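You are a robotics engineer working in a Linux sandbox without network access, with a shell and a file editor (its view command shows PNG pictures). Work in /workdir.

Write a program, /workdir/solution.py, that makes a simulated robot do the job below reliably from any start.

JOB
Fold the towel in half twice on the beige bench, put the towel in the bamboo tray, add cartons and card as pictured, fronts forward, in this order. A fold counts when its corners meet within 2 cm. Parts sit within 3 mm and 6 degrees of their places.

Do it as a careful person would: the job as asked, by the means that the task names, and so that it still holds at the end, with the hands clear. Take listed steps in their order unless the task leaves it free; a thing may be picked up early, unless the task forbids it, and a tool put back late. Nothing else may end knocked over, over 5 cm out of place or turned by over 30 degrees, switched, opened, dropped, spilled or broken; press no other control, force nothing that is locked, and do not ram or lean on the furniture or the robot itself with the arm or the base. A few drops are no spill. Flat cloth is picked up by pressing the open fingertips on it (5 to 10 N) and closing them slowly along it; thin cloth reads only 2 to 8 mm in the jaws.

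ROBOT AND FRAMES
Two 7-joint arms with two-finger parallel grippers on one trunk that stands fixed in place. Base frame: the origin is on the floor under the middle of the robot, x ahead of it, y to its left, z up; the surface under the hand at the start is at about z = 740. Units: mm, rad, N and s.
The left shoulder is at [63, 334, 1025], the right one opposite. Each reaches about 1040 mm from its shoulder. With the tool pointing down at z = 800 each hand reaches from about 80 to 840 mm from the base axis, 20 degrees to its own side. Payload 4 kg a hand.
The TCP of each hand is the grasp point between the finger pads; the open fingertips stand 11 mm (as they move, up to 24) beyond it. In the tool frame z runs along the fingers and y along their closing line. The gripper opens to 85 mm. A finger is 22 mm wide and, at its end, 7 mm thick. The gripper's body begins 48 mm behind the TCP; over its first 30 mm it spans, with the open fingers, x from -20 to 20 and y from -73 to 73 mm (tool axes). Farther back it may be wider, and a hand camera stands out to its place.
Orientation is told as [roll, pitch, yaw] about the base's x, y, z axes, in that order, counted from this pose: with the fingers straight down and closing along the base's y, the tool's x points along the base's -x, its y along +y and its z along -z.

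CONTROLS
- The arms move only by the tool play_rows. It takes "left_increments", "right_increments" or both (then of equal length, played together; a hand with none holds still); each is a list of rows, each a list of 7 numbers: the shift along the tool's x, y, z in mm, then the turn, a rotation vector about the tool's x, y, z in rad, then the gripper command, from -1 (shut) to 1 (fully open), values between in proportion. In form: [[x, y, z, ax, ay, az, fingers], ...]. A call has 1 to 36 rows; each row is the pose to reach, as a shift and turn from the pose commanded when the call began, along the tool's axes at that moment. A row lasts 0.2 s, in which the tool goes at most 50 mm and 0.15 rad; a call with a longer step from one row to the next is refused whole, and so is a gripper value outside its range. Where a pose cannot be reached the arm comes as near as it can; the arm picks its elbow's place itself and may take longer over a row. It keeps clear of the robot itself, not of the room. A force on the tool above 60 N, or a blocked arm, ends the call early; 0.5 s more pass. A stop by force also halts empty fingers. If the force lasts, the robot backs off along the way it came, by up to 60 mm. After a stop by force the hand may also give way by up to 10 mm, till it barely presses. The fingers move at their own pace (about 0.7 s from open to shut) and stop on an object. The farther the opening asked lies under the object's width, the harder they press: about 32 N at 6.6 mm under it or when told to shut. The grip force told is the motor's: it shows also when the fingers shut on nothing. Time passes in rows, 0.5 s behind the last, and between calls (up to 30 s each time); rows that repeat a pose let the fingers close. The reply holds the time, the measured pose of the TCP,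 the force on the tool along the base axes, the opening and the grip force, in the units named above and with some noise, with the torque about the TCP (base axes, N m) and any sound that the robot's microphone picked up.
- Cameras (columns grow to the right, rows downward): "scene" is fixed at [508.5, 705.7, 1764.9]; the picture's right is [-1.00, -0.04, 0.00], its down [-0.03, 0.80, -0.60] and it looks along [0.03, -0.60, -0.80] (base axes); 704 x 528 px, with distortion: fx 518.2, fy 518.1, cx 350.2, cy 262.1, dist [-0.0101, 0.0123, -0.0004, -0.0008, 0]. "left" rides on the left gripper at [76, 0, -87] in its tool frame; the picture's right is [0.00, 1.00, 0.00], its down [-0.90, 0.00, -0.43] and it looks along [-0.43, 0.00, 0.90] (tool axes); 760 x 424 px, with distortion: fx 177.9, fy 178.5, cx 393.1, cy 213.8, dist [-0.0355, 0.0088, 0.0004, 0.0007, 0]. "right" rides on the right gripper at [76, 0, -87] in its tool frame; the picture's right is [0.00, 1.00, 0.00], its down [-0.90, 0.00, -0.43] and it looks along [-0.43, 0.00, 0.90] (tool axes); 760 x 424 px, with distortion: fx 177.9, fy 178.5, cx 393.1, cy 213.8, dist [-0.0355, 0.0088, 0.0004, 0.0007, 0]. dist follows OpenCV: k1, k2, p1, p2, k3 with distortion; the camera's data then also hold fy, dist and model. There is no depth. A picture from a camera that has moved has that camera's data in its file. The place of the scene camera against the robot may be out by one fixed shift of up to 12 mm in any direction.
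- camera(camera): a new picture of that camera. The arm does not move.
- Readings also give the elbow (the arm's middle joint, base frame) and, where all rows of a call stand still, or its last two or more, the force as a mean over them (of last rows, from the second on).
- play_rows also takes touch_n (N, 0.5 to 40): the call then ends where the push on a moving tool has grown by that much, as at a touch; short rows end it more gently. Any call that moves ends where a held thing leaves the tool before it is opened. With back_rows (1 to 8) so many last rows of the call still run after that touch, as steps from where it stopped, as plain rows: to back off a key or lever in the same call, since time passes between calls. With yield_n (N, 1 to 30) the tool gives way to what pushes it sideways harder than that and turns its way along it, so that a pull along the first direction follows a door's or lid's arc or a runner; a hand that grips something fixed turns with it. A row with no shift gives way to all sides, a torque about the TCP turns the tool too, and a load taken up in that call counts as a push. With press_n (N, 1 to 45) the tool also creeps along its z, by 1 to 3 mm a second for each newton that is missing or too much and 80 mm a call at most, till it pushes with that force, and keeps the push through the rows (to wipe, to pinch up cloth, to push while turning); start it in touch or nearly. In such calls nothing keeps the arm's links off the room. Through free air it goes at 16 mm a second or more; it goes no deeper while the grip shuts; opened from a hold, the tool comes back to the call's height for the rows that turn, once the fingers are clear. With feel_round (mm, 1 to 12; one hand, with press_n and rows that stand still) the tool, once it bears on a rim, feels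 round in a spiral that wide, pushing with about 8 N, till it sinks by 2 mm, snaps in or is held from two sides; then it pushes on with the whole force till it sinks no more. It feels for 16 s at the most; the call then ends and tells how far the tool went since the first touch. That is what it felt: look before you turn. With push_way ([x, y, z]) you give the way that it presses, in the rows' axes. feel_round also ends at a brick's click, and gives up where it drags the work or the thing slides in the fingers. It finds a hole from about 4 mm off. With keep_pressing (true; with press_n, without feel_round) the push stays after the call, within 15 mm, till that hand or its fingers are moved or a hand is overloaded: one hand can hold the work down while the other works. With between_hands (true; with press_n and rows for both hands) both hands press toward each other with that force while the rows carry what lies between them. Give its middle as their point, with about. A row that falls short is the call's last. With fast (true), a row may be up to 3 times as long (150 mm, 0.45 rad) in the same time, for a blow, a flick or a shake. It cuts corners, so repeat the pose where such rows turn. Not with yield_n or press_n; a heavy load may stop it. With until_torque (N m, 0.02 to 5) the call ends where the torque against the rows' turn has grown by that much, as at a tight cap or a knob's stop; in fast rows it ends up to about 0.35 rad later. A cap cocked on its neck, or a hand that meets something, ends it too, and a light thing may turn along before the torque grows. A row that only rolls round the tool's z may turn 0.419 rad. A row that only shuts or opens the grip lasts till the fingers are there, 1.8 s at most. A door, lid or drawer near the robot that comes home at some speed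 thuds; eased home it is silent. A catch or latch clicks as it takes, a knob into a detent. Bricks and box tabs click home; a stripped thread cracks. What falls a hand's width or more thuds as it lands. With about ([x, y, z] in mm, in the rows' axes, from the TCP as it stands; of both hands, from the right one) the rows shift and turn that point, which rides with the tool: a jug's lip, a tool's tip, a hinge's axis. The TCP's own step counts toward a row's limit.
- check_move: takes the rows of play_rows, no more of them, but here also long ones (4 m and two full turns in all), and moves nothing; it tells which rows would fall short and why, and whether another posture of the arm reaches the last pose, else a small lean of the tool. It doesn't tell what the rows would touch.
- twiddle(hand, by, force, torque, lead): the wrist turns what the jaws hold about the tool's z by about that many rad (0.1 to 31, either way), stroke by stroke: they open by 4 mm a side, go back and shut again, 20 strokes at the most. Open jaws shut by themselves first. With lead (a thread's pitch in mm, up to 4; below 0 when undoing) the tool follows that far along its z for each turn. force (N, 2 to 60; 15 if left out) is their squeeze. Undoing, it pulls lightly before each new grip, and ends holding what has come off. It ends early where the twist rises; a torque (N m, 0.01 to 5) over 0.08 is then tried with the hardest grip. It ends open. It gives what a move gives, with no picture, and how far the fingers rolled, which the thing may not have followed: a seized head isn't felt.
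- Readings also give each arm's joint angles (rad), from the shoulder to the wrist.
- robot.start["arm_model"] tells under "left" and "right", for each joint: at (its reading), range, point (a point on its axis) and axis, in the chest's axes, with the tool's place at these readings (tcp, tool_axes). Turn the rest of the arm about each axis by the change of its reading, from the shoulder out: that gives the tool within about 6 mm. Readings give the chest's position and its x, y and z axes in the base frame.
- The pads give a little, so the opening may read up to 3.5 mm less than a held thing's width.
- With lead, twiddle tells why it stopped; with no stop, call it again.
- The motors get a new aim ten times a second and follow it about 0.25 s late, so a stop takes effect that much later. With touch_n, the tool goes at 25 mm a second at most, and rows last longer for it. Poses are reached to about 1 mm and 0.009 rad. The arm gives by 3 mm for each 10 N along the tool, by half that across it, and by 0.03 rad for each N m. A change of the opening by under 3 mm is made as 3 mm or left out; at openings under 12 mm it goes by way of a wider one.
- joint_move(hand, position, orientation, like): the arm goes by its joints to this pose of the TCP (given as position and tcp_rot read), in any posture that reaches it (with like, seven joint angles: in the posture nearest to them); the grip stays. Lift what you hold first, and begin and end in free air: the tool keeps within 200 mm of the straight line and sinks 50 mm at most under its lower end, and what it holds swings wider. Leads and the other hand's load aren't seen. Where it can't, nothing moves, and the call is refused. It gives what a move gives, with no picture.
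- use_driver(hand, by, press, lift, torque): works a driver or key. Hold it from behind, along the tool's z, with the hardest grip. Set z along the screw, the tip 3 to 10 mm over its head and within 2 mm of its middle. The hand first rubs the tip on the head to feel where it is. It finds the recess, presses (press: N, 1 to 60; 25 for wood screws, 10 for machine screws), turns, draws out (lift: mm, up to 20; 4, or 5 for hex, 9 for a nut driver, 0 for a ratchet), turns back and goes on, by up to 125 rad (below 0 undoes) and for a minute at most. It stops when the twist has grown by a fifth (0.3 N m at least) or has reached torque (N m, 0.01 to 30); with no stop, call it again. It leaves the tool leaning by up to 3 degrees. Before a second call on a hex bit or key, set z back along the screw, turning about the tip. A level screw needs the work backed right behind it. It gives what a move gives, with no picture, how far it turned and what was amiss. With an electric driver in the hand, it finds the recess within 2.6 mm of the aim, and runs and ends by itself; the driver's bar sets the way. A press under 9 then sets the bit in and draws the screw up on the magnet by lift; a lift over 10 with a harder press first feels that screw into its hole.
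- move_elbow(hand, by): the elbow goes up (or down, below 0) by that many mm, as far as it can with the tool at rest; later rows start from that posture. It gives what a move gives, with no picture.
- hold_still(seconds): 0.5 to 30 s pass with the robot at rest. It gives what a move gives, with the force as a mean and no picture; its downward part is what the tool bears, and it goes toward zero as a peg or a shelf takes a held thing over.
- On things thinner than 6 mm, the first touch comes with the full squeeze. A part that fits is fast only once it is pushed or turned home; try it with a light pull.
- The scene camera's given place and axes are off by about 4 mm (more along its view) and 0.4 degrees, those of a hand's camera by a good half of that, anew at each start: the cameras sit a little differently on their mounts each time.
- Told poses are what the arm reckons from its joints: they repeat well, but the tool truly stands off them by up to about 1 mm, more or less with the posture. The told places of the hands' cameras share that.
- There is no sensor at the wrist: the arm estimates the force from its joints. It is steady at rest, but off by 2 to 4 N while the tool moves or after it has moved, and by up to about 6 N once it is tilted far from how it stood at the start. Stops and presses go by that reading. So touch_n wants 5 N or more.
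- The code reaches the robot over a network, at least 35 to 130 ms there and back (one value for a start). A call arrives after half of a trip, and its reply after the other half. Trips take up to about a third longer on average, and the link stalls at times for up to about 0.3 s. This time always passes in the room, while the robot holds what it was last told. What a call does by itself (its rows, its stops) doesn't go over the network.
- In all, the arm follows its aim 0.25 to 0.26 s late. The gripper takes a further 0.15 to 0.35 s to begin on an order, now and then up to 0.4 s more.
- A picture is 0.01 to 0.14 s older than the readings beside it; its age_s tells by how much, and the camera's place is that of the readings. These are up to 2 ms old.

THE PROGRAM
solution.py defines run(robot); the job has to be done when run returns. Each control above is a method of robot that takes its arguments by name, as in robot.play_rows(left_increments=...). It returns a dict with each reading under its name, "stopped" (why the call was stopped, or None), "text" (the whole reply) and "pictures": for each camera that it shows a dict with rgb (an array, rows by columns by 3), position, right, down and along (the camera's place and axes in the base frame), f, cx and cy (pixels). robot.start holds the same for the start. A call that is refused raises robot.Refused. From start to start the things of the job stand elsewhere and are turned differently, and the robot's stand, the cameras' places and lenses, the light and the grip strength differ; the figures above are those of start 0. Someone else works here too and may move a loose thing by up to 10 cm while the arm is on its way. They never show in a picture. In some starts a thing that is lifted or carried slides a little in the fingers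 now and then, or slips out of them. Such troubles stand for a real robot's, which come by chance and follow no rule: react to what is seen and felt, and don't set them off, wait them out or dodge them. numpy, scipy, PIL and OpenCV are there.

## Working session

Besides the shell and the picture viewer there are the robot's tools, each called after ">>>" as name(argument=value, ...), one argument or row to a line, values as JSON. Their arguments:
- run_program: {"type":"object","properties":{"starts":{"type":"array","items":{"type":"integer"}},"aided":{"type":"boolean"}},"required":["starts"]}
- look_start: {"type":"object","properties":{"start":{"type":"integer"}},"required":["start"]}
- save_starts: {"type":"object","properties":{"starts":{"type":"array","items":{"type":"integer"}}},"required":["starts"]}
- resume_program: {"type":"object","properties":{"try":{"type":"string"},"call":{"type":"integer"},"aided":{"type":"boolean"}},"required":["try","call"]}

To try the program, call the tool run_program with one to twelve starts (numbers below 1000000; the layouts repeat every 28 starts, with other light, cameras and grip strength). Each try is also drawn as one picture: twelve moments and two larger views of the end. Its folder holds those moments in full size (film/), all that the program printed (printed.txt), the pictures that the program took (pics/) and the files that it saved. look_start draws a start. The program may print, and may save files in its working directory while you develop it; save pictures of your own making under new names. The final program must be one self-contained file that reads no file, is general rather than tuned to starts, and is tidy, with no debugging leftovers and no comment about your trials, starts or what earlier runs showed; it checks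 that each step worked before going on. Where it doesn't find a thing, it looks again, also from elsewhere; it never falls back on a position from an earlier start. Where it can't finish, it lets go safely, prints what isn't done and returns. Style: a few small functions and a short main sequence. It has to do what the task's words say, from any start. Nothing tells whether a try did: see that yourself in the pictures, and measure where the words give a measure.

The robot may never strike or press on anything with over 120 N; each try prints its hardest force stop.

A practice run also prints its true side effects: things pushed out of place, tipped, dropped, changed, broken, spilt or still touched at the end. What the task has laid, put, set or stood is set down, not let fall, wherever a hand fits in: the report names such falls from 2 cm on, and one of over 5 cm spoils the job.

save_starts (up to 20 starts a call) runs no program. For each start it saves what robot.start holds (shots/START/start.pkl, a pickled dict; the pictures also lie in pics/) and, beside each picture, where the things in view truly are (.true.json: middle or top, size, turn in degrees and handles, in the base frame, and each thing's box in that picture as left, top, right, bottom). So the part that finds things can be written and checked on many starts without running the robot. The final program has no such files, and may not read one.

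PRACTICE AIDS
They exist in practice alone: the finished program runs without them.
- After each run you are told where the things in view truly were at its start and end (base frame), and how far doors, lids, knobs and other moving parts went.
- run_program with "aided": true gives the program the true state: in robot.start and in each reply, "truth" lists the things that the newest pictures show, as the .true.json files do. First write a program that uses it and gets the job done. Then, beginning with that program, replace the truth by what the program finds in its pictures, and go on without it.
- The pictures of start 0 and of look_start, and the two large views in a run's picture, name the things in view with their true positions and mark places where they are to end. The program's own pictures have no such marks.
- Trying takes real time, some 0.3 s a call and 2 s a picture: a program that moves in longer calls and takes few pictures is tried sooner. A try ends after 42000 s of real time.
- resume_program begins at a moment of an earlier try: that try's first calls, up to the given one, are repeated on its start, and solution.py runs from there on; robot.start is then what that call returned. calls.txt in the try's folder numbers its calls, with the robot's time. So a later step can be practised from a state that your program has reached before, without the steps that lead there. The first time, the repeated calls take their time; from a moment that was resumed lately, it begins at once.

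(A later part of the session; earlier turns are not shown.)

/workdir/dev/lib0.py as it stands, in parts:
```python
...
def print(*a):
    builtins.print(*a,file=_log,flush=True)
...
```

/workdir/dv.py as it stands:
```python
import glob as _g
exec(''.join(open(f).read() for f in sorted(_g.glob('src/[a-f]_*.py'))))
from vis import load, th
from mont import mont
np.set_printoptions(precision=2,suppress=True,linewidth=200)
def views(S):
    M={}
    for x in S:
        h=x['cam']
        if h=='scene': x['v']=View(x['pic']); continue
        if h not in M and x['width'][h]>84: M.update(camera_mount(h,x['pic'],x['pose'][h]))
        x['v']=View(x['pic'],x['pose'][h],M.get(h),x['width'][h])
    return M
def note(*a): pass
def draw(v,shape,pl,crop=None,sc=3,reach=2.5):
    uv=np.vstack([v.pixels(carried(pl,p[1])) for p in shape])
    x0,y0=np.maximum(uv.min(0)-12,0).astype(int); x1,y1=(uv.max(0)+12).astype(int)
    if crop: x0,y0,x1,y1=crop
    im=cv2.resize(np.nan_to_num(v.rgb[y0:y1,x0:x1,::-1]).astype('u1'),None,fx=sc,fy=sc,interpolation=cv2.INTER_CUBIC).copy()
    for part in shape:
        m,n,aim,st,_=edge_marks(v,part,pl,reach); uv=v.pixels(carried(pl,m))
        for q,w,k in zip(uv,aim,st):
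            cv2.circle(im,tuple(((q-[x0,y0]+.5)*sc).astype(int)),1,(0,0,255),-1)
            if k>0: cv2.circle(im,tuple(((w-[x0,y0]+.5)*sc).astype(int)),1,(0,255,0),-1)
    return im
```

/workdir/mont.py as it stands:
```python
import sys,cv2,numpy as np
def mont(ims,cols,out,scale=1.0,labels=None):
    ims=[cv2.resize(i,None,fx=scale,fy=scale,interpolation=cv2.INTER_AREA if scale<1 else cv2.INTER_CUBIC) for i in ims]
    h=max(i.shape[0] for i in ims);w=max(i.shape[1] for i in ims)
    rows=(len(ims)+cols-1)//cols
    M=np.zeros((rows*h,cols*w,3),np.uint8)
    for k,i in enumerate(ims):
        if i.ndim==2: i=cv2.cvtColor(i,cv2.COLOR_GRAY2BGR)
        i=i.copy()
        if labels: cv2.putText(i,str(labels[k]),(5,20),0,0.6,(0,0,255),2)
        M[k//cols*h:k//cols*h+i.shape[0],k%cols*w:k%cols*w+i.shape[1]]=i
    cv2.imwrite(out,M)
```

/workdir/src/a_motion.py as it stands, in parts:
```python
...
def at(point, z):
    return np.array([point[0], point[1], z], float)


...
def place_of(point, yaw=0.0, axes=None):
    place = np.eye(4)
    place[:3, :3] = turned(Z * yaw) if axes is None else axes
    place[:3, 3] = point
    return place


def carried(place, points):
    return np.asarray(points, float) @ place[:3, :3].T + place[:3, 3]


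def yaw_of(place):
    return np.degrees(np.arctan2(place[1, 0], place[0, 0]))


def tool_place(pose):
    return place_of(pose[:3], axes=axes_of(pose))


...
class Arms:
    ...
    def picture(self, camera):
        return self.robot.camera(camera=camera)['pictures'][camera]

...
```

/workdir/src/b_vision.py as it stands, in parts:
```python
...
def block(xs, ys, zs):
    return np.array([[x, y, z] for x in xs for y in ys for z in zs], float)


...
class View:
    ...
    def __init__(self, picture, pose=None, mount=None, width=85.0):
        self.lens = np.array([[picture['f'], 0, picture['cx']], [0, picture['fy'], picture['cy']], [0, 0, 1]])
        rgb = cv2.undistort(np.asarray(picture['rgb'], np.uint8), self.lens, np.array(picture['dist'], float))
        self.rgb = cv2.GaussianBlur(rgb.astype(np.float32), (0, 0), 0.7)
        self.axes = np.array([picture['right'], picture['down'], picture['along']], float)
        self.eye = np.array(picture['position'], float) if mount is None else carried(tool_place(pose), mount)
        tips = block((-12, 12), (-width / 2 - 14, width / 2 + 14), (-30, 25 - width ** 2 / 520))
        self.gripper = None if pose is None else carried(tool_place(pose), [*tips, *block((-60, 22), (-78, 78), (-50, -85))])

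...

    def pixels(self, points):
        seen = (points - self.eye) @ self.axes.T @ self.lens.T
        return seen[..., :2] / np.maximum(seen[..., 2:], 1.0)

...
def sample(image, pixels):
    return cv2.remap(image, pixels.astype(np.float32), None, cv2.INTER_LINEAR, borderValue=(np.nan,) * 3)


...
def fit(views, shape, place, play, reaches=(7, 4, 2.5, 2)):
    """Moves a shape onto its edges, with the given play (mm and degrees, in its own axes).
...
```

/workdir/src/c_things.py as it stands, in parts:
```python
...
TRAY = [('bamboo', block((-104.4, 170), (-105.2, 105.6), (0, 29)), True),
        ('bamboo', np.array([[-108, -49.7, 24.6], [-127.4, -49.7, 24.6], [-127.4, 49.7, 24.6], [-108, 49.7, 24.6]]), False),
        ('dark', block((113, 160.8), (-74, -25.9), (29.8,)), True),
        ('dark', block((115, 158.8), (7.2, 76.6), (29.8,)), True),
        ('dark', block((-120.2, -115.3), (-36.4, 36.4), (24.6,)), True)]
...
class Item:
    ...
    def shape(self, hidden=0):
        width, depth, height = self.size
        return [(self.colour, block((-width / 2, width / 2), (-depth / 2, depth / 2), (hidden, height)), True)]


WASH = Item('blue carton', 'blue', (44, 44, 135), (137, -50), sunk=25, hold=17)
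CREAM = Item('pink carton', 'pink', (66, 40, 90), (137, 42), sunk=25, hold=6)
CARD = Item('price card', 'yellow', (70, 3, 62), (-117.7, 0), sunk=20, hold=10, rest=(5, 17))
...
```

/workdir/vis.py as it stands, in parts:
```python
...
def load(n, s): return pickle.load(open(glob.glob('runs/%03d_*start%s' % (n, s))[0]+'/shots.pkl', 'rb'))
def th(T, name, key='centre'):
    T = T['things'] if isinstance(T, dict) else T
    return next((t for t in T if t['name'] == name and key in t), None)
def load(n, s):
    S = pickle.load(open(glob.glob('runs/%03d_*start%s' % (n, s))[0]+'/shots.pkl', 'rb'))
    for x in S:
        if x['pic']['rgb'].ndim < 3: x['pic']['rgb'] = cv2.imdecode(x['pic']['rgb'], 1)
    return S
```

```bash
cd /workdir && cat dev/lib0.py dev/e10.py dev/e9.py; cat vis.py; nproc; free -g
```

```text
import numpy as np, cv2, pickle, json, time
from scipy.spatial.transform import Rotation as Rot
np.set_printoptions(precision=2, suppress=True, linewidth=200)
DOWN = np.diag([-1.0, 1.0, -1.0])
def rpy(r, p, y): return Rot.from_euler('xyz', [r, p, y]).as_matrix() @ DOWN
def ori(yaw=0.0, pitch=0.0, roll=0.0): return rpy(np.radians(roll), np.radians(pitch), np.radians(yaw))
class Bot:
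    def __init__(s, robot):
        s.r = robot; s.last = robot.start; s.cmd = {}; s.g = {}; s.shots = []
        for h in ('left', 'right'):
            s.sync(h); s.g[h] = min(85., s.last[h + '_gripper_width'])
    def meas(s, h): return np.array(s.last[h + '_position']), rpy(*s.last[h + '_tcp_rot'])
    def sync(s, h): s.cmd[h] = s.meas(h)
    def show(s, tag='', hands=('left','right')):
        L = s.last
        for h in hands:
            print(f"[{L['clock']:.1f}] {tag} {h[0]} p={np.array(L[h+'_position'])} cmd={s.cmd[h][0]} r={np.degrees(L[h+'_tcp_rot'])} F={L[h+'_ft_force']} w={L[h+'_gripper_width']} ff={L[h+'_finger_force']} stop={L['stopped']}")
    def play(s, paths, **kw):
        n = max(len(v) for v in paths.values())
        paths = {h: v + [v[-1]] * (n - len(v)) for h, v in paths.items()}
        for a in range(0, n, 36):
            args = {}
            for h, v in paths.items():
                p0, R0 = s.cmd[h]
                args[h + '_increments'] = [[*map(float, R0.T @ (p - p0)), *map(float, Rot.from_matrix(R0.T @ R).as_rotvec()), float(np.clip(g / 42.5 - 1, -1, 1))] for p, R, g in v[a:a + 36]]
            s.last = s.r.play_rows(**args, **kw)
            extra=[l for l in s.last['text'].split('\n') if not l.startswith(('left_','right_','chest','clock')) and 'joints allow' not in l]
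            if extra: print('NOTE',extra)
            for h, v in paths.items():
                p, R, g = v[a:a + 36][-1]
                s.cmd[h] = (p, R); s.g[h] = g
            if s.last['stopped'] or 'press_n' in kw:
                for h in paths: s.sync(h)
                if s.last['stopped']: break
        return s.last
    def line(s, h, p=None, R=None, g=None, step=45., turn=0.14, n=None, frm=None):
        p0, R0, g0 = frm or (*s.cmd[h], s.g[h])
        p = p0 if p is None else np.array(p, float); R = R0 if R is None else R; g = g0 if g is None else g
        v = Rot.from_matrix(R0.T @ R).as_rotvec()
        n = n or max(1, int(np.ceil(max(np.linalg.norm(p - p0) / step, np.linalg.norm(v) / turn))))
        return [(p0 + (p - p0) * t, R0 @ Rot.from_rotvec(v * t).as_matrix(), g) for t in np.arange(1, n + 1) / n]
    def go(s, h, p=None, R=None, g=None, step=45., hold=0, **kw):
        path = s.line(h, p, R, g, step)
        return s.play({h: path + [path[-1]] * hold}, **kw)
    def pic(s, cam, tag=''):
        r = s.r.camera(camera=cam); s.last = {**s.last, **r}
        s.shots.append(dict(tag=tag, cam=cam, pic=r['pictures'][cam], truth=r.get('truth'), rd={k: v for k, v in s.last.items() if k not in ('pictures', 'truth', 'text')}))
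        return r
    def save(s): pickle.dump(s.shots, open('shots.pkl', 'wb'))
def thing(r, name, key='centre'):
    T = r['truth']
    if isinstance(T, dict): T = T['things']
    for t in T:
        if t['name'] == name and key in t: return t
import os
def variant(n):
    for k in range(n):
        try:
            os.close(os.open('/tmp/variant_%d' % k, os.O_CREAT | os.O_EXCL)); return k
        except FileExistsError: pass
    return 0
def at(p, z): return np.array([p[0], p[1], z], float)
def corners(r): return np.array(thing(r, 'towel')['own_corners'])
def turn(axis, deg, R): return Rot.from_rotvec(np.array(axis) * np.radians(deg)).as_matrix() @ R
H = ('left', 'right')
def pinch(b,P,R,W,z,F=7,shift=None):
    b.play({h:b.line(h,at(P[h],z),R[h],W) for h in P}); 
    b.play({h:b.line(h,n=6) for h in P},press_n=F); b.show('press',P)
    n=int(W/5)
    gs=list(np.linspace(W,0,n+1)[1:])+[0,0]
    b.play({h:[(b.cmd[h][0]+(shift[h]*(W-max(g,4))/2 if shift else 0),b.cmd[h][1],g) for g in gs] for h in P},press_n=F); b.show('close',P)
def frame(S):
    C = np.array(thing(S,'towel')['corners']); c = C.mean(0)
    NL,NR,FR,FL = [C[np.argmax((C-c)[:,:2]@d)] for d in ([-1,1],[-1,-1],[1,-1],[1,1])]
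    u = (FL+FR-NL-NR); u[2]=0; u/=np.linalg.norm(u); v=np.array([-u[1],u[0],0]); yaw=np.degrees(np.arctan2(u[1],u[0]))
    return NL,NR,FR,FL,c,u,v,yaw
def via(b,h,pts,step=15):
    out=[]; frm=(*b.cmd[h],b.g[h])
    for p,R in pts:
        out+=b.line(h,p,R,step=step,frm=frm); frm=out[-1]
    return out
def pinch(b,P,R,W,z,F=7,shift=None,dg=6):
    b.play({h:b.line(h,at(P[h],z),R[h],W) for h in P}); 
    b.play({h:b.line(h,n=5) for h in P},press_n=F); b.show('press',P)
    gs=list(np.linspace(W,14,int(np.ceil((W-14)/dg))+1)[1:])+[0,0]
    b.play({h:[(b.cmd[h][0]+(shift[h]*(W-max(g,4))/2 if shift else 0),b.cmd[h][1],g) for g in gs] for h in P},press_n=F); b.show('close',P)
def rep(b,tag,cam='scene'):
    b.pic(cam,tag); T=thing(b.last,'towel')
    if T: print(tag,np.array(T['own_corners'],int).tolist(),'top',T['top_z'],'out',np.array(T['corners'],int).tolist())
def show(s, tag='', hands=('left','right')):
    L = s.last
    print(f"[{L['clock']:.1f}] {tag}", ' | '.join(f"{h[0]} p={np.round(L[h+'_position'],1).tolist()} e={np.round(np.array(L[h+'_position'])-s.cmd[h][0]).astype(int).tolist()} F={L[h+'_ft_force']} w={L[h+'_gripper_width']} ff={L[h+'_finger_force']}" for h in hands).replace(', ',','), L['stopped'] or '')
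Bot.show=show
import builtins
_log=open('log.txt','w')
def print(*a):
    builtins.print(*a,file=_log,flush=True)
def fold1(b,s0=175):
    NL,NR,FR,FL,c,u,v,yaw=frame(b.r.start)
    W=32
    P={'left':(NL+FL)/2-v*30+u*2,'right':(NR+FR)/2+v*30+u*2}
    R={'left':ori(yaw+90),'right':ori(yaw-90)}
    b.play({h:b.line(h,at(P[h],900),R[h],W) for h in H})
    pinch(b,P,R,W,770,dg=9)
    b.play({h:via(b,h,[(at(P[h],930),R[h]),(at(P[h]+u*s0,918),turn(v,-18,R[h]))],35)+via2([(at(P[h]+u*s0,918),turn(v,-18,R[h]))]+[(at(P[h]+u*(s0-s),z),turn(v,-t,R[h])) for s,z,t in [(70,896,10),(110,875,10),(225,778,10)]],0,18) for h in H})
    P={h:b.cmd[h][0].copy() for h in H}
    b.play({h:b.line(h,g=30,n=1) for h in H})
    b.play({h:via(b,h,[(at(P[h],800),R[h]),(at(P[h]+u*25,800),R[h]),(at(P[h]+u*25,778),R[h]),(at(P[h]-u*5,773),R[h]),(at(P[h]-u*25,771),R[h]),(at(P[h]-u*25,790),R[h])],14) for h in H}); b.show('brush')
    b.play({h:b.line(h,at(b.cmd[h][0],900),step=40) for h in H}); rep(b,'fold1')
def via2(pts,g,step):
    out=[]; frm=(*pts[0],g)
    for p,R in pts[1:]:
        out+=Bot.line(None,None,p,R,step=step,frm=frm); frm=out[-1]
    return out
def look_at(eye,target,roll_dir=(0,0,1)):
    # tool pose whose camera is at eye and looks at target; camera on the upper side
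    a=np.array(target,float)-eye; a/=np.linalg.norm(a)
    up=np.array(roll_dir,float); up-=a*(up@a); up/=np.linalg.norm(up)
    z=0.903*a+0.43*(-up)*-1*-1; x=-0.43*a+0.903*up*-1*-1
    z=0.903*a+0.43*up; x=-0.43*a+0.903*up
    x/=np.linalg.norm(x); z-=x*(z@x); z/=np.linalg.norm(z)
    R=np.column_stack([x,np.cross(z,x),z])
    return eye-R@[76,0,-87],R
def gap(b,tag,cam='scene',u=None):
    b.pic(cam,tag); T=thing(b.last,'towel')
    if not T: print(tag,'not seen'); return
    O=np.array(T['own_corners'],float); o=O[np.argsort(O[:,2],kind='stable')]
    d=max(np.linalg.norm(p[:2]-q[:2]) for p in O for q in O)
    C=np.array(T['corners'])[:,:2]
    print(tag,'GAP %.0f'%d,'rel',(O-[*O[1,:2],740]).astype(int).tolist(),'top',T['top_z'],'sides',[int(np.linalg.norm(C[i]-C[i-1])) for i in range(4)],'c',C.mean(0).astype(int).tolist(),'open',T.get('lies_open'))
def grab(b,h,pc,R,W,F=8,tip=(0,0,23.5),z0=None):
    tcp=lambda p:p-R@tip
    b.go(h,tcp(at(pc,860)),R,W)
    b.go(h,tcp(at(pc,z0 or pc[2]+6)),R); pw=[float(a) for a in R.T@[0,0,-1]]
    b.play({h:b.line(h,n=7)},press_n=F,push_way=pw); b.show('press',[h])
    gs=list(np.linspace(W,14,int(np.ceil((W-14)/9))+1)[1:])+[0,0]
    b.play({h:[(*b.cmd[h],g) for g in gs]},press_n=F,push_way=pw); b.show('close',[h])
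X=np.array([1.,0,0]); Y=np.array([0,1.,0]); Z=np.array([0,0,1.])
def fold1(b,m=2,k=0,goal=None):
    NL,NR,FR,FL,c,u,v,yaw=frame(b.r.start)
    W=32
    P={'left':(NL+FL)/2-v*30+u*(m-k),'right':(NR+FR)/2+v*30+u*(m+k)}
    R={'left':ori(yaw+90),'right':ori(yaw-90)}
    b.play({h:b.line(h,at(P[h],900),R[h],W) for h in H})
    pinch(b,P,R,W,770,dg=9)
    half=np.linalg.norm(P['left']-P['right'])/2
    goal=c-u*25 if goal is None else goal
    Q={'left':goal+Y*half,'right':goal-Y*half}; R1={'left':ori(90),'right':ori(-90)}
    b.play({h:via(b,h,[(at(P[h],945),R[h]),(at(Q[h]+X*235,935),turn(Y,-18,R1[h]))],35)+via2([(at(Q[h]+X*235,935),turn(Y,-18,R1[h]))]+[(at(Q[h]+X*(235-s),z),turn(Y,-t,R1[h])) for s,z,t in [(50,914,14),(105,896,10),(145,875,10),(260,778,10)]],0,18) for h in H})
    P={h:b.cmd[h][0].copy() for h in H}; R=R1; u=X
    b.play({h:b.line(h,g=30,n=1) for h in H})
    b.play({h:via(b,h,[(at(P[h],800),R[h]),(at(P[h]+u*25,800),R[h]),(at(P[h]+u*25,778),R[h]),(at(P[h]-u*5,773),R[h]),(at(P[h]-u*25,771),R[h]),(at(P[h]-u*25,790),R[h])],14) for h in H})
    b.play({h:b.line(h,at(b.cmd[h][0],900),step=40) for h in H}); b.pic('scene','fold1')
    O=corners(b.last); O=O[np.argsort(O[:,1])]; r=O[:2][np.argsort(O[:2,2])]; l=O[2:][np.argsort(O[2:,2])]
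    print('fold1 m,k',m,k,'top-bottom right',(r[1]-r[0]).astype(int).tolist(),'left',(l[1]-l[0]).astype(int).tolist(),'top',thing(b.last,'towel')['top_z'],'out',np.array(thing(b.last,'towel')['corners'],int)[:,:2].tolist())
def strip(b):
    NL,NR,FR,FL,c,u,v,yaw=frame(b.last)
    O=corners(b.last); far=[O[np.argsort(O[:,1])[k]].mean(0) for k in ([2,3],[0,1])]
    return [at(p,743) for p in (NL,NR,far[1],far[0])]+[c,u,v,yaw]

def swing(b,h,p,y0,y1,z=900):
    n=int(abs(y1-y0)/22)+1; p0=b.cmd[h][0]
    b.play({h:[(at(p0+(np.array(p)-p0)*t,p0[2]+(z-p0[2])*t),ori(y0+(y1-y0)*t),b.g[h]) for t in np.arange(1,3*n+1)/(3*n)]})
def fold1(b,m,k,goal,T0=28,zt=912):
    NL,NR,FR,FL,c,u,v,yaw=frame(b.r.start)
    W=32
    P={'left':(NL+FL)/2-v*30+u*(m-k),'right':(NR+FR)/2+v*30+u*(m+k)}
    R={'left':ori(yaw+90),'right':ori(yaw-90)}
    b.play({h:b.line(h,at(P[h],900),R[h],W) for h in H})
    pinch(b,P,R,W,770,dg=9)
    half=np.linalg.norm(P['left']-P['right'])/2
    Q={'left':goal+Y*half,'right':goal-Y*half}; R1={'left':ori(90),'right':ori(-90)}
    def pose(h,s,z,t):
        Rr=turn(Y,-t,R1[h]); return at(Q[h]+X*s,z)-Rr[:,2]*23,Rr
    ramp=[(300,zt-23+12,T0),(250,zt-23+2,T0),(200,zt-23-8,T0),(165,zt-23-22,T0*.8),(130,zt-23-44,T0*.6),(0,755,10)]
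    b.play({h:via(b,h,[(at(P[h],945),R[h]),pose(h,300,zt-23+25,T0)],35) for h in H})
    b.play({h:via(b,h,[pose(h,*ramp[0])]*3,35) for h in H}); b.pic('scene','hang'); b.show('hang'); print('hangz',corners(b.last).astype(int).tolist())
    b.play({h:via(b,h,[pose(h,*r) for r in ramp[1:]],17) for h in H})
    P={h:b.cmd[h][0].copy() for h in H}; R=R1; u=X
    b.play({h:b.line(h,g=30,n=1) for h in H})
    b.play({h:via(b,h,[(at(P[h],800),R[h]),(at(P[h]+u*25,800),R[h]),(at(P[h]+u*25,778),R[h]),(at(P[h]-u*5,773),R[h]),(at(P[h]-u*25,771),R[h]),(at(P[h]-u*25,790),R[h])],14) for h in H})
    b.play({h:b.line(h,at(b.cmd[h][0],900),step=40) for h in H}); b.pic('scene','fold1')
    O=corners(b.last)
    print('fold1 m,k',m,k,'top-bottom right',(O[2]-O[1]).astype(int).tolist(),'left',(O[3]-O[0]).astype(int).tolist(),'top',thing(b.last,'towel')['top_z'],'out',np.array(thing(b.last,'towel')['corners'],int)[:,:2].tolist())
def run(robot):
    t00=time.time()
    b = Bot(robot); S = robot.start; V=variant(12)
    print('variant',V,time.ctime())
    tray=np.array(thing(S,'bamboo tray','top')['top'])
    m,k=[(2,-3),(0,-3.5),(1,-4),(2,0)][V%4]
    fold1(b,m,k,goal=tray+X*-60+Y*325)
    NL,NR,FR,FL,c,u,v,yaw=strip(b)
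    h='left'
    b.play({'right':b.line('right',[330,-520,1000],ori(-90,0),85)})
    e1=(NL+FL)/2; e0=(NR+FR)/2; L=np.linalg.norm(e1-e0); s=v
    if V<6:
        inn,W,F,al,be=[(12,42,10,42,52),(8,42,10,42,52),(15,42,10,42,52),(12,48,10,42,52),(8,48,10,42,52),(10,44,14,35,55)][V]
        T1,zr=1.4,795
        swing(b,h,e0,90,270+yaw)
        R0=ori(yaw+270); tip=np.array([-11,0,23.5]); back=inn+15+25
        pc=at(e0+s*inn,746); R=turn(u,al,R0)
        grab(b,h,pc,R,W,F,tip)
    else:
        a,W,al,al1=[(32,40,10,10),(22,30,15,-5),(53,45,0,0),(38,50,20,20),(15,30,20,0),(30,45,35,35)][V-6]
        be,T1,zr,F=65,1.6,790,8; inn=a-W/2; back=40
        swing(b,h,e0,90,180+yaw)
        R0=ori(yaw+180); tip=np.array([0,0,22.]); pc=at(e0+s*inn,746+W/2*np.sin(np.radians(al))); R=turn(u,al,R0)
        b.go(h,at(pc,860)-R@tip,R,W); b.go(h,pc+Z*8-R@tip,R); pw=[float(a) for a in R.T@[0,0,-1]]
        b.play({h:b.line(h,n=7)},press_n=F,push_way=pw); b.show('press',[h]); b.pic('left','p0')
        gs=np.linspace(W,14,3)[1:].tolist()+[0]
        for i,g in enumerate(gs):
            p,Rn=b.cmd[h]; t=p+Rn@tip; Rn=turn(u,al+(al1-al)*(i+1)/3,R0)
            b.play({h:[(t-Rn@tip,Rn,b.g[h]),(t-Rn@tip,Rn,g)]+[(t-Rn@tip,Rn,g)]*(g==0)},press_n=F,push_way=[float(a) for a in b.cmd[h][1].T@[0,0,-1]])
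        b.show('close',[h]); al=al1; b.pic('left','p1')
        NL,NR,FR,FL,c,_,_,_=strip(b); e1=(NL+FL)/2
    def tcp(pc,R): return pc-R@tip
    Lp=L-24-20
    def arc(t):
        R=turn(u,al-(al+be)*min(1,t/T1),R0)
        return tcp(at(pc+s*Lp/2*(1-np.cos(t)),748+(Lp/2)*np.sin(t)),R),R,0
    R=turn(u,-be,R0); end=tcp(at(e1-s*back+u*2,zr),R)
    path=[arc(t) for t in list(np.linspace(0.08,T1,16))+list(np.linspace(T1,2.5,10)[1:])]
    b.play({h:path[:5]}); b.pic('left','p2'); b.show('lift',[h])
    b.play({h:path[5:]+b.line(h,end,R,step=15,frm=path[-1])}); b.pic('scene','lay2'); b.pic('left','lay2')
    b.play({h:b.line(h,g=50 if V<6 else 25,n=1)})
    b.play({h:via(b,h,[(b.cmd[h][0]+Z*15+s*35,R),(b.cmd[h][0]+Z*100+s*60,R)],20)})
    gap(b,'end2')
    NL,NR,FR,FL,c,u,v,yaw=frame(b.last)
    b.go(h,at(c+v*40,890),ori(270),85); b.pic('left','end2')
    b.save(); print(time.time()-t00)
def run(robot):
    t00=time.time()
    b = Bot(robot); S = robot.start; V=variant(12)
    print('variant',V,time.ctime())
    tray=np.array(thing(S,'bamboo tray','top')['top'])
    m,k=[(2,-2.5),(2,-2),(1,-3)][V%3]
    fold1(b,m,k,goal=tray+X*10+Y*325)
    NL,NR,FR,FL,c,u,v,yaw=strip(b)
    h='left'
    b.play({'right':b.line('right',[330,-520,1000],ori(-90,0),85)})
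    e1=(NL+FL)/2; e0=(NR+FR)/2; L=np.linalg.norm(e1-e0); s=v
    W,F=40,8
    off,T1,hh,al,be,inn,zr=[(0,1.3,0,55,45,12,785),(0,1.3,0,55,45,22,790),(0,1.0,0,55,45,12,785),(0,1.3,15,55,45,12,800),
                       (8,1.3,0,55,45,12,785),(8,1.3,0,55,45,22,790),(8,1.3,15,55,55,12,805),(8,1.3,0,55,45,32,795),
                       (-8,1.3,0,55,45,12,785),(-8,1.3,0,55,45,22,790),(-8,1.3,15,55,55,12,805),(-8,1.3,0,55,45,32,795)][V]
    swing(b,h,e0,90,270+yaw)
    R0=ori(yaw+270); e0=e0+u*off; e1=e1+u*(off+2)
    def tcp(pc,R): return pc-R@[-11,0,23.5]
    pc=at(e0+s*inn,746); R=turn(u,al,R0)
    grab(b,h,pc,R,W,F,(-11,0,23.5))
    Lp=L-2*inn-20
    def arc(t):
        R=turn(u,al-(al+be)*min(1,t/T1),R0)
        return tcp(at(pc+s*Lp/2*(1-np.cos(t)),748+(Lp/2+hh)*np.sin(t)),R),R,0
    R=turn(u,-be,R0); end=tcp(at(e1-s*(inn+15+22),zr),R)
    path=[arc(t) for t in list(np.linspace(0.08,T1,16))+list(np.linspace(T1,2.5,10)[1:])]
    b.play({h:path+b.line(h,end,R,step=15,frm=path[-1])}); b.pic('scene','lay2'); b.pic('left','lay2')
    b.play({h:b.line(h,g=50,n=1)})
    b.go(h,b.cmd[h][0]+[0,0,100]+s*50,step=30)
    gap(b,'end2')
    NL,NR,FR,FL,c,u,v,yaw=frame(b.last)
    b.go(h,at(c+v*40,890),ori(yaw+270),85); b.pic('left','end2')
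    b.go(h,[400,560,1000],ori(270))
    h='right'
    d=(-u-v)/2**.5; D=(-X-Y)/2**.5
    q,W,zc,mode=[(55,70,830,1),(55,70,850,1),(45,60,830,1),(65,80,835,1),(50,70,830,2),(55,70,830,0),(25,60,840,3),(45,50,830,1),(55,70,825,1),(45,60,830,2),(55,70,880,1),(40,55,825,2)][V]
    if mode<2:
        pc=at(c+d*(110-q),762); R=ori(yaw-135); goal=tray+D*(110-q); RE=ori(-135)
    else:
        pc=at(c-v*(77-q),762); R=RE=ori(-180 if mode==2 else -90); goal=tray-Y*(77-q); R=turn(Z,yaw,R)
    b.go(h,at(pc,900),ori(-120)); grab(b,h,pc,R,W,10); z=b.cmd[h][0][2]; gap(b,'pinch3')
    if mode==0: pts=[(at(pc,800),R),(at(tray+X*30+Y*160,zc),ori(-120)),(at(tray+X*30+Y*100,zc),ori(-125)),(at(goal-D*30,zc),RE)]
    if mode==1: pts=[(at(pc,800),R),(at(tray+X*-10+Y*160,zc),ori(-100)),(at(tray+X*0+Y*90,zc),ori(-95)),(at(tray+X*0+Y*20,zc),ori(-110)),(at(goal-D*30,zc),RE)]
    if mode>=2: pts=[(at(pc,800),R),(at(tray+Y*170,zc),RE),(at(goal+Y*40,zc),RE)]
    P=via(b,h,pts+[(at(goal,z+8),RE)],15); n=len(P)
    b.play({h:P[:n*2//3]}); b.pic('scene','mid')
    b.play({h:P[n*2//3:]}); b.show('in',[h]); gap(b,'in')
    b.play({h:b.line(h,n=4)},press_n=4); b.play({h:[(*b.cmd[h],g) for g in (30,45,W)]},press_n=4)
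    b.go(h,at(b.cmd[h][0],900),step=30)
    gap(b,'end3'); T=thing(b.last,'bamboo tray'); print('tray moved',np.array(T['centre'])-tray-[21,0,10])
    b.go(h,at(tray+Y*40,895),ori(-90),85); b.pic('right','end3')
    b.save(); print(time.time()-t00)
import numpy as np, cv2, pickle, glob
def project(P, pic):
    P = np.asarray(P, float); d = P - np.array(pic['position'])
    z = d @ np.array(pic['along']); x = d @ np.array(pic['right']) / z; y = d @ np.array(pic['down']) / z
    k1,k2,p1,p2,k3 = pic['dist']; r2 = x*x+y*y; k = 1+r2*(k1+r2*(k2+r2*k3))
    return np.stack([pic['f']*(x*k+2*p1*x*y+p2*(r2+2*x*x))+pic['cx'], pic['fy']*(y*k+p1*(r2+2*y*y)+2*p2*x*y)+pic['cy']], -1), z
def ortho(pic, c, z, hw, hh, res=1.0, yaw=0):
    # picture up = +x, left = +y
    a = np.arange(hh, -hh, -res); b = np.arange(hw, -hw, -res); A, B = np.meshgrid(a, b, indexing='ij')
    cs, sn = np.cos(np.radians(yaw)), np.sin(np.radians(yaw))
    P = np.stack([c[0]+A*cs-B*sn, c[1]+A*sn+B*cs, np.full_like(A, z)], -1)
    uv, zz = project(P, pic); uv[zz < 1] = -10
    return cv2.remap(pic['rgb'], uv[..., 0].astype('f4'), uv[..., 1].astype('f4'), cv2.INTER_CUBIC)
def load(n, s): return pickle.load(open(glob.glob('runs/%03d_*start%s' % (n, s))[0]+'/shots.pkl', 'rb'))
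def th(T, name, key='centre'):
    T = T['things'] if isinstance(T, dict) else T
    return next((t for t in T if t['name'] == name and key in t), None)
def load(n, s):
    S = pickle.load(open(glob.glob('runs/%03d_*start%s' % (n, s))[0]+'/shots.pkl', 'rb'))
    for x in S:
        if x['pic']['rgb'].ndim < 3: x['pic']['rgb'] = cv2.imdecode(x['pic']['rgb'], 1)
    return S
2
               total        used        free      shared  buff/cache   available
Mem:               3           0           3           0           0           3
Swap:              0           0           0
```

View /workdir/start0/pics/000_scene.png

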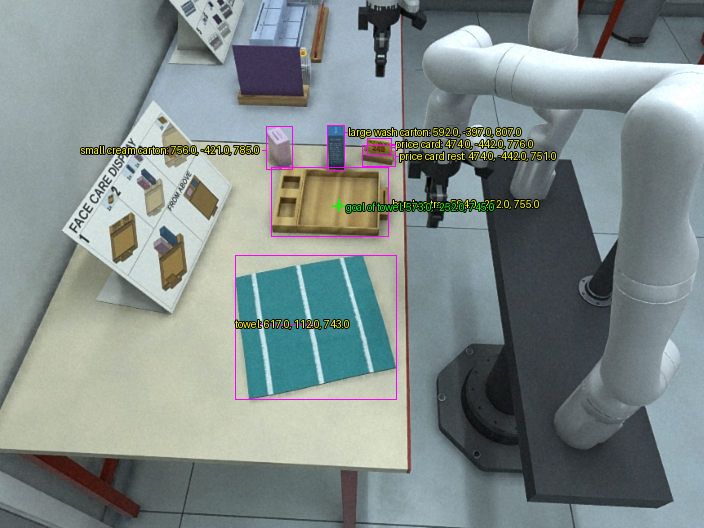

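```bash
cd /workdir && cat t_a.py; echo ------; cat t_b.py; echo -----; python3 - <<'E'
exec(open('dv.py').read())
S=load(15,0)
for i,x in enumerate(S): print(i,x['tag'],x['cam'],np.round(x['pose']['right']),x['width']['right'])
E
```

```text
exec(open('dv.py').read())
import time
for s in [0,1,2,4,5,6,9,11,14,16,21,22]:
    S=load(15,s); M=views(S); row=[]
    for x in S[2:]:
        if x['tag'] in ('survey','tray','final') or x['tag'].endswith('over') and not x['tag'].endswith('hover'):
            t=th(x['truth'],'bamboo tray','top'); t0=time.time(); p=tray_in(x['v'].without()); dt=time.time()-t0
            row.append('-' if p is None else '(%.0f,%.0f,%.0f)'%(*(p[:2,3]-t['top'][:2]),yaw_of(p)-t['yaw']-90))
    print(s,M,*row,'%.2f'%dt)
mont([np.nan_to_num(S[k]['v'].without().rgb[...,::-1],nan=255).astype('u1') for k in (3,9,23)],3,'v/m.png',.6)
------
exec(open('dv.py').read())
from scipy.optimize import least_squares
G={'body':[-106,170,-106,106,30],'blue':[113,161,-74,-26,30],'pink':[115,159,7,77,30],'slot':[-119.8,-115.2,-36.3,36.3,25],'block':[-128,-108,-49.5,49.5,25]}
def part(k,g):
    if k=='body': return ('bamboo',block(g[:2],g[2:4],(0,g[4])),True)
    if k=='block': return ('bamboo',np.array([[g[1],g[2],g[4]],[g[0],g[2],g[4]],[g[0],g[3],g[4]],[g[1],g[3],g[4]]]),False)
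    return ('dark',block(g[:2],g[2:4],g[4:]),True)
D=[]
for s in [0,1,2,4,5,6,9,11,14,16,21,22]:
    S=load(15,s); views(S)
    for x in S:
        if x['cam']=='right' and x['tag'] in ('survey','tray','large wash carton look','large wash carton over','price card over','price card after','large wash carton after','price card look','final'):
            t=th(x['truth'],'bamboo tray','top')
            if t: D.append((s,x['tag'],x['v'],place_of(at(t['top'],740),t['yaw']+90)))
for it in range(4):
    P=[fit([v],[part(k,g) for k,g in G.items()],pl,(3,3,0.2,0,0,1))[0] for s,tag,v,pl in D]
    for k,g in G.items():
        g=np.array(g,float); Ms=[(v,p,edge_marks(v,part(k,g),p,2.5)) for (s,tag,v,_),p in zip(D,P)]
        def res(q):
            sc=np.array([(q[1]-q[0])/(g[1]-g[0]),(q[3]-q[2])/(g[3]-g[2]),q[4]/g[4]]); 
            return np.concatenate([((v.pixels(carried(p,(m-[g[0],g[2],0])*sc+[q[0],q[2],0]))-a)*n).sum(1)[st>.7] for v,p,(m,n,a,st) in Ms]+[(q-g)*3])
        G[k]=least_squares(res,g,loss='cauchy',f_scale=.5).x
        if it==3: print(k,G[k],'centre',G[k][:2].mean().round(2),G[k][2:4].mean().round(2))
for tag in set(d[1] for d in D):
    E=np.array([p[:3,3]-d[3][:3,3] for d,p in zip(D,P) if d[1]==tag]); print(tag,len(E),np.median(E,0),E.std(0))
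-----
0 survey scene [ 430. -330. 1050.  -90.    0.   -0.   85.] 85.2
1 survey left [ 430. -330. 1050.  -90.    0.   -0.   85.] 85.2
2 survey right [ 430. -330. 1050.  -90.    0.   -0.   85.] 85.2
3 tray right [ 594. -313.  959.  -90.    0.    0.   85.] 85.2
4 large wash carton look right [ 592. -447.  960.  -90.    0.    0.   85.] 85.2
5 large wash carton hover right [ 592. -398.  910.  -86.   -1.    0.   85.] 85.2
6 large wash carton around right [ 592. -396.  859.  -86.   -0.    0.   68.] 68.4
7 large wash carton held right [ 592. -396.  859.  -86.    0.    0.   40.] 43.6
8 large wash carton lifted right [ 591. -397.  963.  -86.    0.    0.   40.] 43.6
9 large wash carton over right [ 709. -303.  897.  -90.    0.   -0.   40.] 43.6
10 large wash carton in right [ 708. -303.  865.  -90.   -0.   -0.   40.] 43.6
11 large wash carton after right [ 708. -303.  960.  -90.   -0.    0.   64.] 64.0
12 small cream carton look right [ 746. -439.  960.  -90.    0.   -0.   85.] 85.2
13 small cream carton hover right [ 749. -427.  958. -185.   -0.   -0.   85.] 85.2
14 small cream carton around right [ 756. -420.  813. -236.    0.   -0.   64.] 64.0
15 small cream carton held right [ 756. -420.  813. -236.    0.   -0.   36.] 39.2
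16 small cream carton lifted right [ 755. -420.  893. -236.    0.   -0.   36.] 39.2
17 small cream carton over right [ 712. -210.  867.  -90.   -0.    0.   36.] 39.6
18 small cream carton in right [ 712. -209.  867.  -89.   -0.    1.   36.] 39.6
19 small cream carton after right [ 712. -212.  956.  -90.   -0.    0.   60.] 59.6
20 price card look right [ 475. -491.  960.  -90.    0.   -0.   85.] 85.2
21 price card hover right [ 474. -443.  842. -191.   -0.    0.   85.] 84.8
22 price card around right [ 473. -442.  797. -191.   -0.    0.   27.] 27.6
23 price card held right [ 473. -442.  798. -191.   -0.    0.    0.] 2.8
24 price card lifted right [ 473. -442.  870. -191.   -0.    0.    0.] 2.8
25 price card over right [ 407. -213.  831.  -90.    0.   -0.    0.] 2.8
26 price card in right [ 408. -212.  817.  -90.    0.   -0.    0.] 2.8
27 price card after right [ 408. -212.  959.  -90.   -0.    0.   23.] 22.8
28 final right [ 547. -271.  960.  -90.    0.    0.   85.] 85.2
```

```bash
cd /workdir && cat > t_a.py <<'E'
exec(open('dv.py').read())
S=load(15,0); M=views(S)
ims=[]
for k in (3,9,17,25):
    v=S[k]['v']; im=v.rgb[...,::-1].astype('u1').copy(); w=S[k]['width']['right']; T=tool_place(S[k]['pose']['right'])
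    for side in (1,-1):
        tip=25-w**2/520
        b=np.vstack([block((-12,12),(side*(w/2-1),side*(w/2+10)),(tip,tip-35)),block((-20,20),(side*(w/2-10)*0.5,side*70),(-48,))])
        o=cv2.convexHull(np.clip(v.pixels(carried(T,b)),-3000,3000).round().astype('i4')); cv2.polylines(im,[o],True,(0,0,255))
    b=block((-20,20),(-73,73),(-48,-78))
    o=cv2.convexHull(np.clip(v.pixels(carried(T,b)),-3000,3000).round().astype('i4')); cv2.polylines(im,[o],True,(0,255,0))
    ims.append(im)
mont(ims,2,'v/m.png',1)
E
python3 t_a.py
```

```text
(no output)
```

View /workdir/v/m.png

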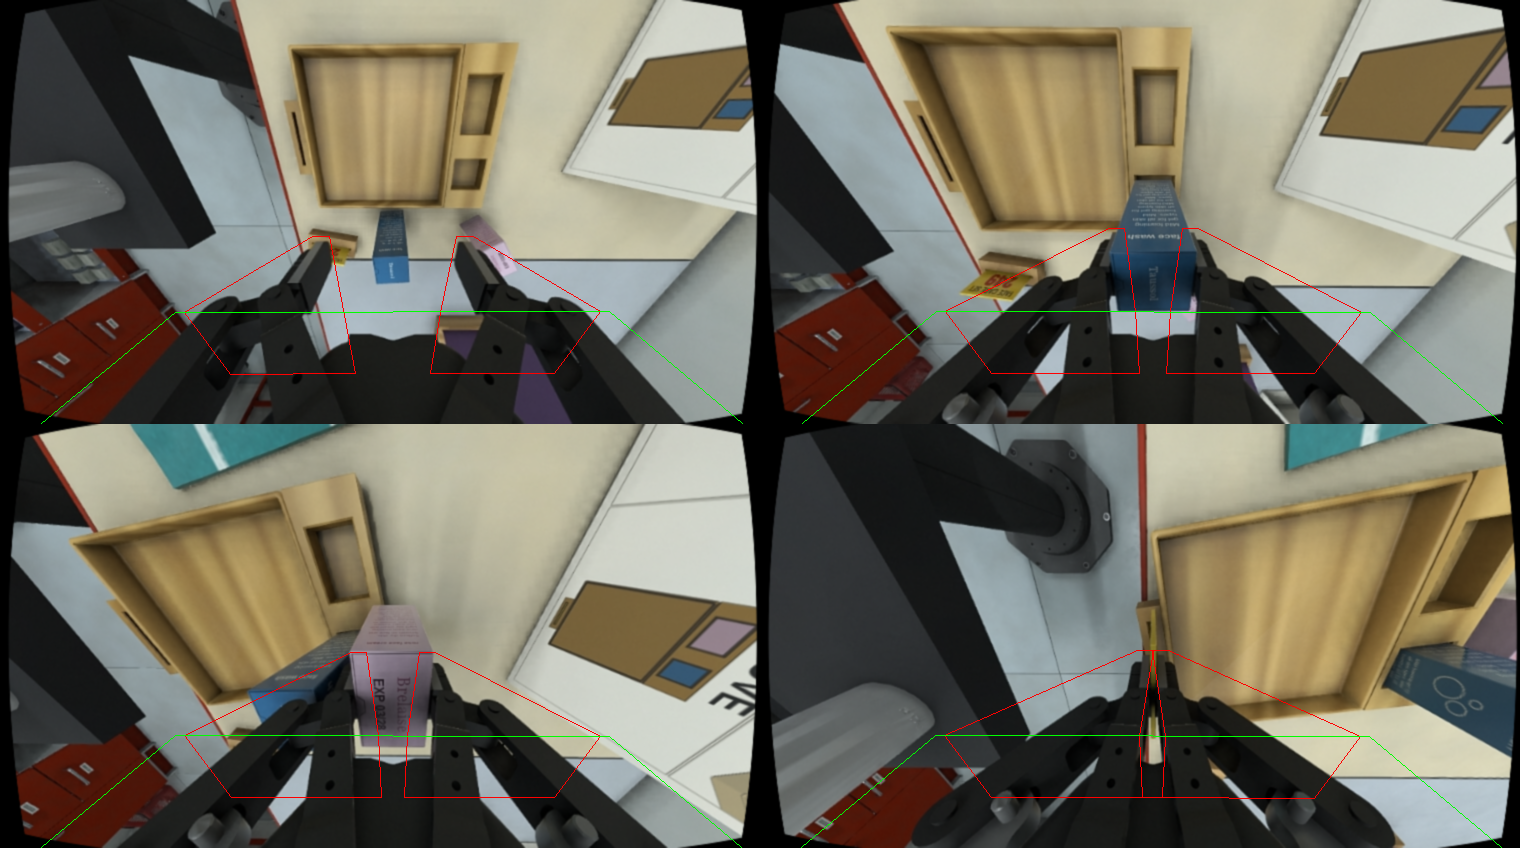

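```bash
cd /workdir && python3 - <<'E'
import re
p='src/b_vision.py'; s=open(p).read()
old=s[s.index("        rgb = cv2.undistort("):s.index("    def pixels(self")]
new='''        rgb = cv2.GaussianBlur(np.asarray(picture['rgb'], np.float32), (0, 0), 0.7)
        self.rgb = sample(rgb, cv2.initUndistortRectifyMap(self.lens, np.array(picture['dist'], float), None, self.lens,
                                                           rgb.shape[1::-1], cv2.CV_32FC2)[0])
        self.axes = np.array([picture['right'], picture['down'], picture['along']], float)
        self.eye = np.array(picture['position'], float) if mount is None else carried(tool_place(pose), mount)
        finger = np.vstack([block((-12, 12), (width / 2 - 1, width / 2 + 10), (22 - width ** 2 / 600, -10)),
                            block((-20, 20), (width / 4, width / 2 + 45), (-48,))])
        bodies = [finger, finger * [1, -1, 1], block((-20, 20), (-73, 73), (-48, -78))]
        self.gripper = [] if pose is None else [carried(tool_place(pose), body) for body in bodies]

    def without(self, *bodies):
        """The view with the gripper and the given convex bodies blanked out."""
        view = copy.copy(self)
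        view.rgb = self.rgb.copy()
        for body in (*self.gripper, *bodies):
            outline = cv2.convexHull(np.clip(self.pixels(body), -3000, 3000).round().astype(np.int32))
            cv2.fillConvexPoly(view.rgb, outline, (np.nan,) * 3)
        return view

'''
s=s.replace(old,new); open(p,'w').write(s)
E
cat > t_a.py <<'E'
exec(open('dv.py').read())
import time
rng=np.random.default_rng(0)
for s in [0,1,2,4,5,6,9,11,14,16,21,22]:
    S=load(15,s); M=views(S); row=[]
    for x in S[2:]:
        if x['tag'] in ('survey','tray','final') or x['tag'].endswith('over') and not x['tag'].endswith('hover'):
            t=th(x['truth'],'bamboo tray','top'); t0=time.time()
            if not t: row.append('x'); continue
            g=place_of(at(t['top'],740)+[*rng.normal(0,2,2),0],t['yaw']+90+rng.normal(0,1))
            bodies=[]
            for it,nm in ((WASH,'large wash carton'),(CREAM,'small cream carton'),(CARD,'price card')):
                k=th(x['truth'],nm)
                if k and 'over' in x['tag']: bodies.append(carried(place_of(np.array(k['centre'])-Z*it.size[2]/2,k['yaw']),it.shape()[0][1]))
            p,share=fit([x['v'].without(*bodies)],TRAY,g,(10,10,0.5,0,0,4),(9,6,4,2.5,2)); dt=time.time()-t0
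            row.append('(%.0f,%.0f,%.0f|%.2f)'%(*(p[:2,3]-t['top'][:2]),yaw_of(p)-t['yaw']-90,share))
    print(s,*row,'%.2f'%dt)
print(th(x['truth'],'large wash carton'))
E
python3 t_a.py
```

```text
0 (-1,1,-0|0.97) (-0,1,0|0.93) (1,0,-0|0.91) (0,0,-0|0.86) (-2,1,0|0.63) (-0,1,0|0.78) 0.08
1 (1,1,0|0.92) (2,1,0|0.93) (1,0,0|0.91) (1,-0,0|0.80) (1,0,0|0.68) (2,0,1|0.74) 0.07
2 (-3,-0,-0|0.97) (-1,0,-0|0.94) (-1,-0,-0|0.93) (-1,0,0|0.88) (-1,-0,0|0.85) (-3,0,0|0.53) 0.06
4 (-1,1,-0|0.94) (-1,1,-0|0.95) (-0,1,-0|0.93) (0,0,0|0.93) (-0,0,0|0.89) (-1,1,0|0.76) 0.06
5 (-1,-0,-0|0.88) (-1,0,0|0.93) 0.06
6 (-1,0,-0|0.95) (0,0,-0|0.94) (0,1,-0|0.93) (1,-0,-0|0.82) (1,-1,0|0.72) (-1,0,0|0.81) 0.07
9 (-2,2,0|0.91) (-2,1,0|0.95) (-1,2,0|0.93) (-2,1,0|0.89) (-1,1,0|0.78) (-2,1,0|0.89) 0.06
11 (1,-0,-0|0.91) (0,-0,-0|0.94) (1,0,-0|0.93) (0,-0,-0|0.87) (1,-0,-0|0.69) (-0,0,0|0.59) 0.06
14 (-1,1,0|0.83) (-1,1,0|0.95) (-0,1,0|0.95) (-0,1,-0|0.93) (-0,1,0|0.80) (-1,1,-0|0.87) 0.07
16 (1,2,0|0.90) (1,2,0|0.93) (1,2,0|0.91) (0,1,0|0.92) (0,2,0|0.71) (1,2,0|0.52) 0.06
21 (-0,1,-0|0.91) (-0,1,-0|0.93) (0,0,-0|0.93) 0.06
22 (-1,1,-0|0.89) (-1,1,-0|0.93) (-0,1,-0|0.90) (-1,1,-0|0.95) (-1,1,-0|0.74) (-1,1,-0|0.80) 0.06
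{'name': 'large wash carton', 'centre': [612.0, -244.0, 782.0], 'size': [44.0, 44.0, 135.0], 'yaw': 90.0, 'tilt': 108, 'foot_top_z': [740.0, 823.0]}
```

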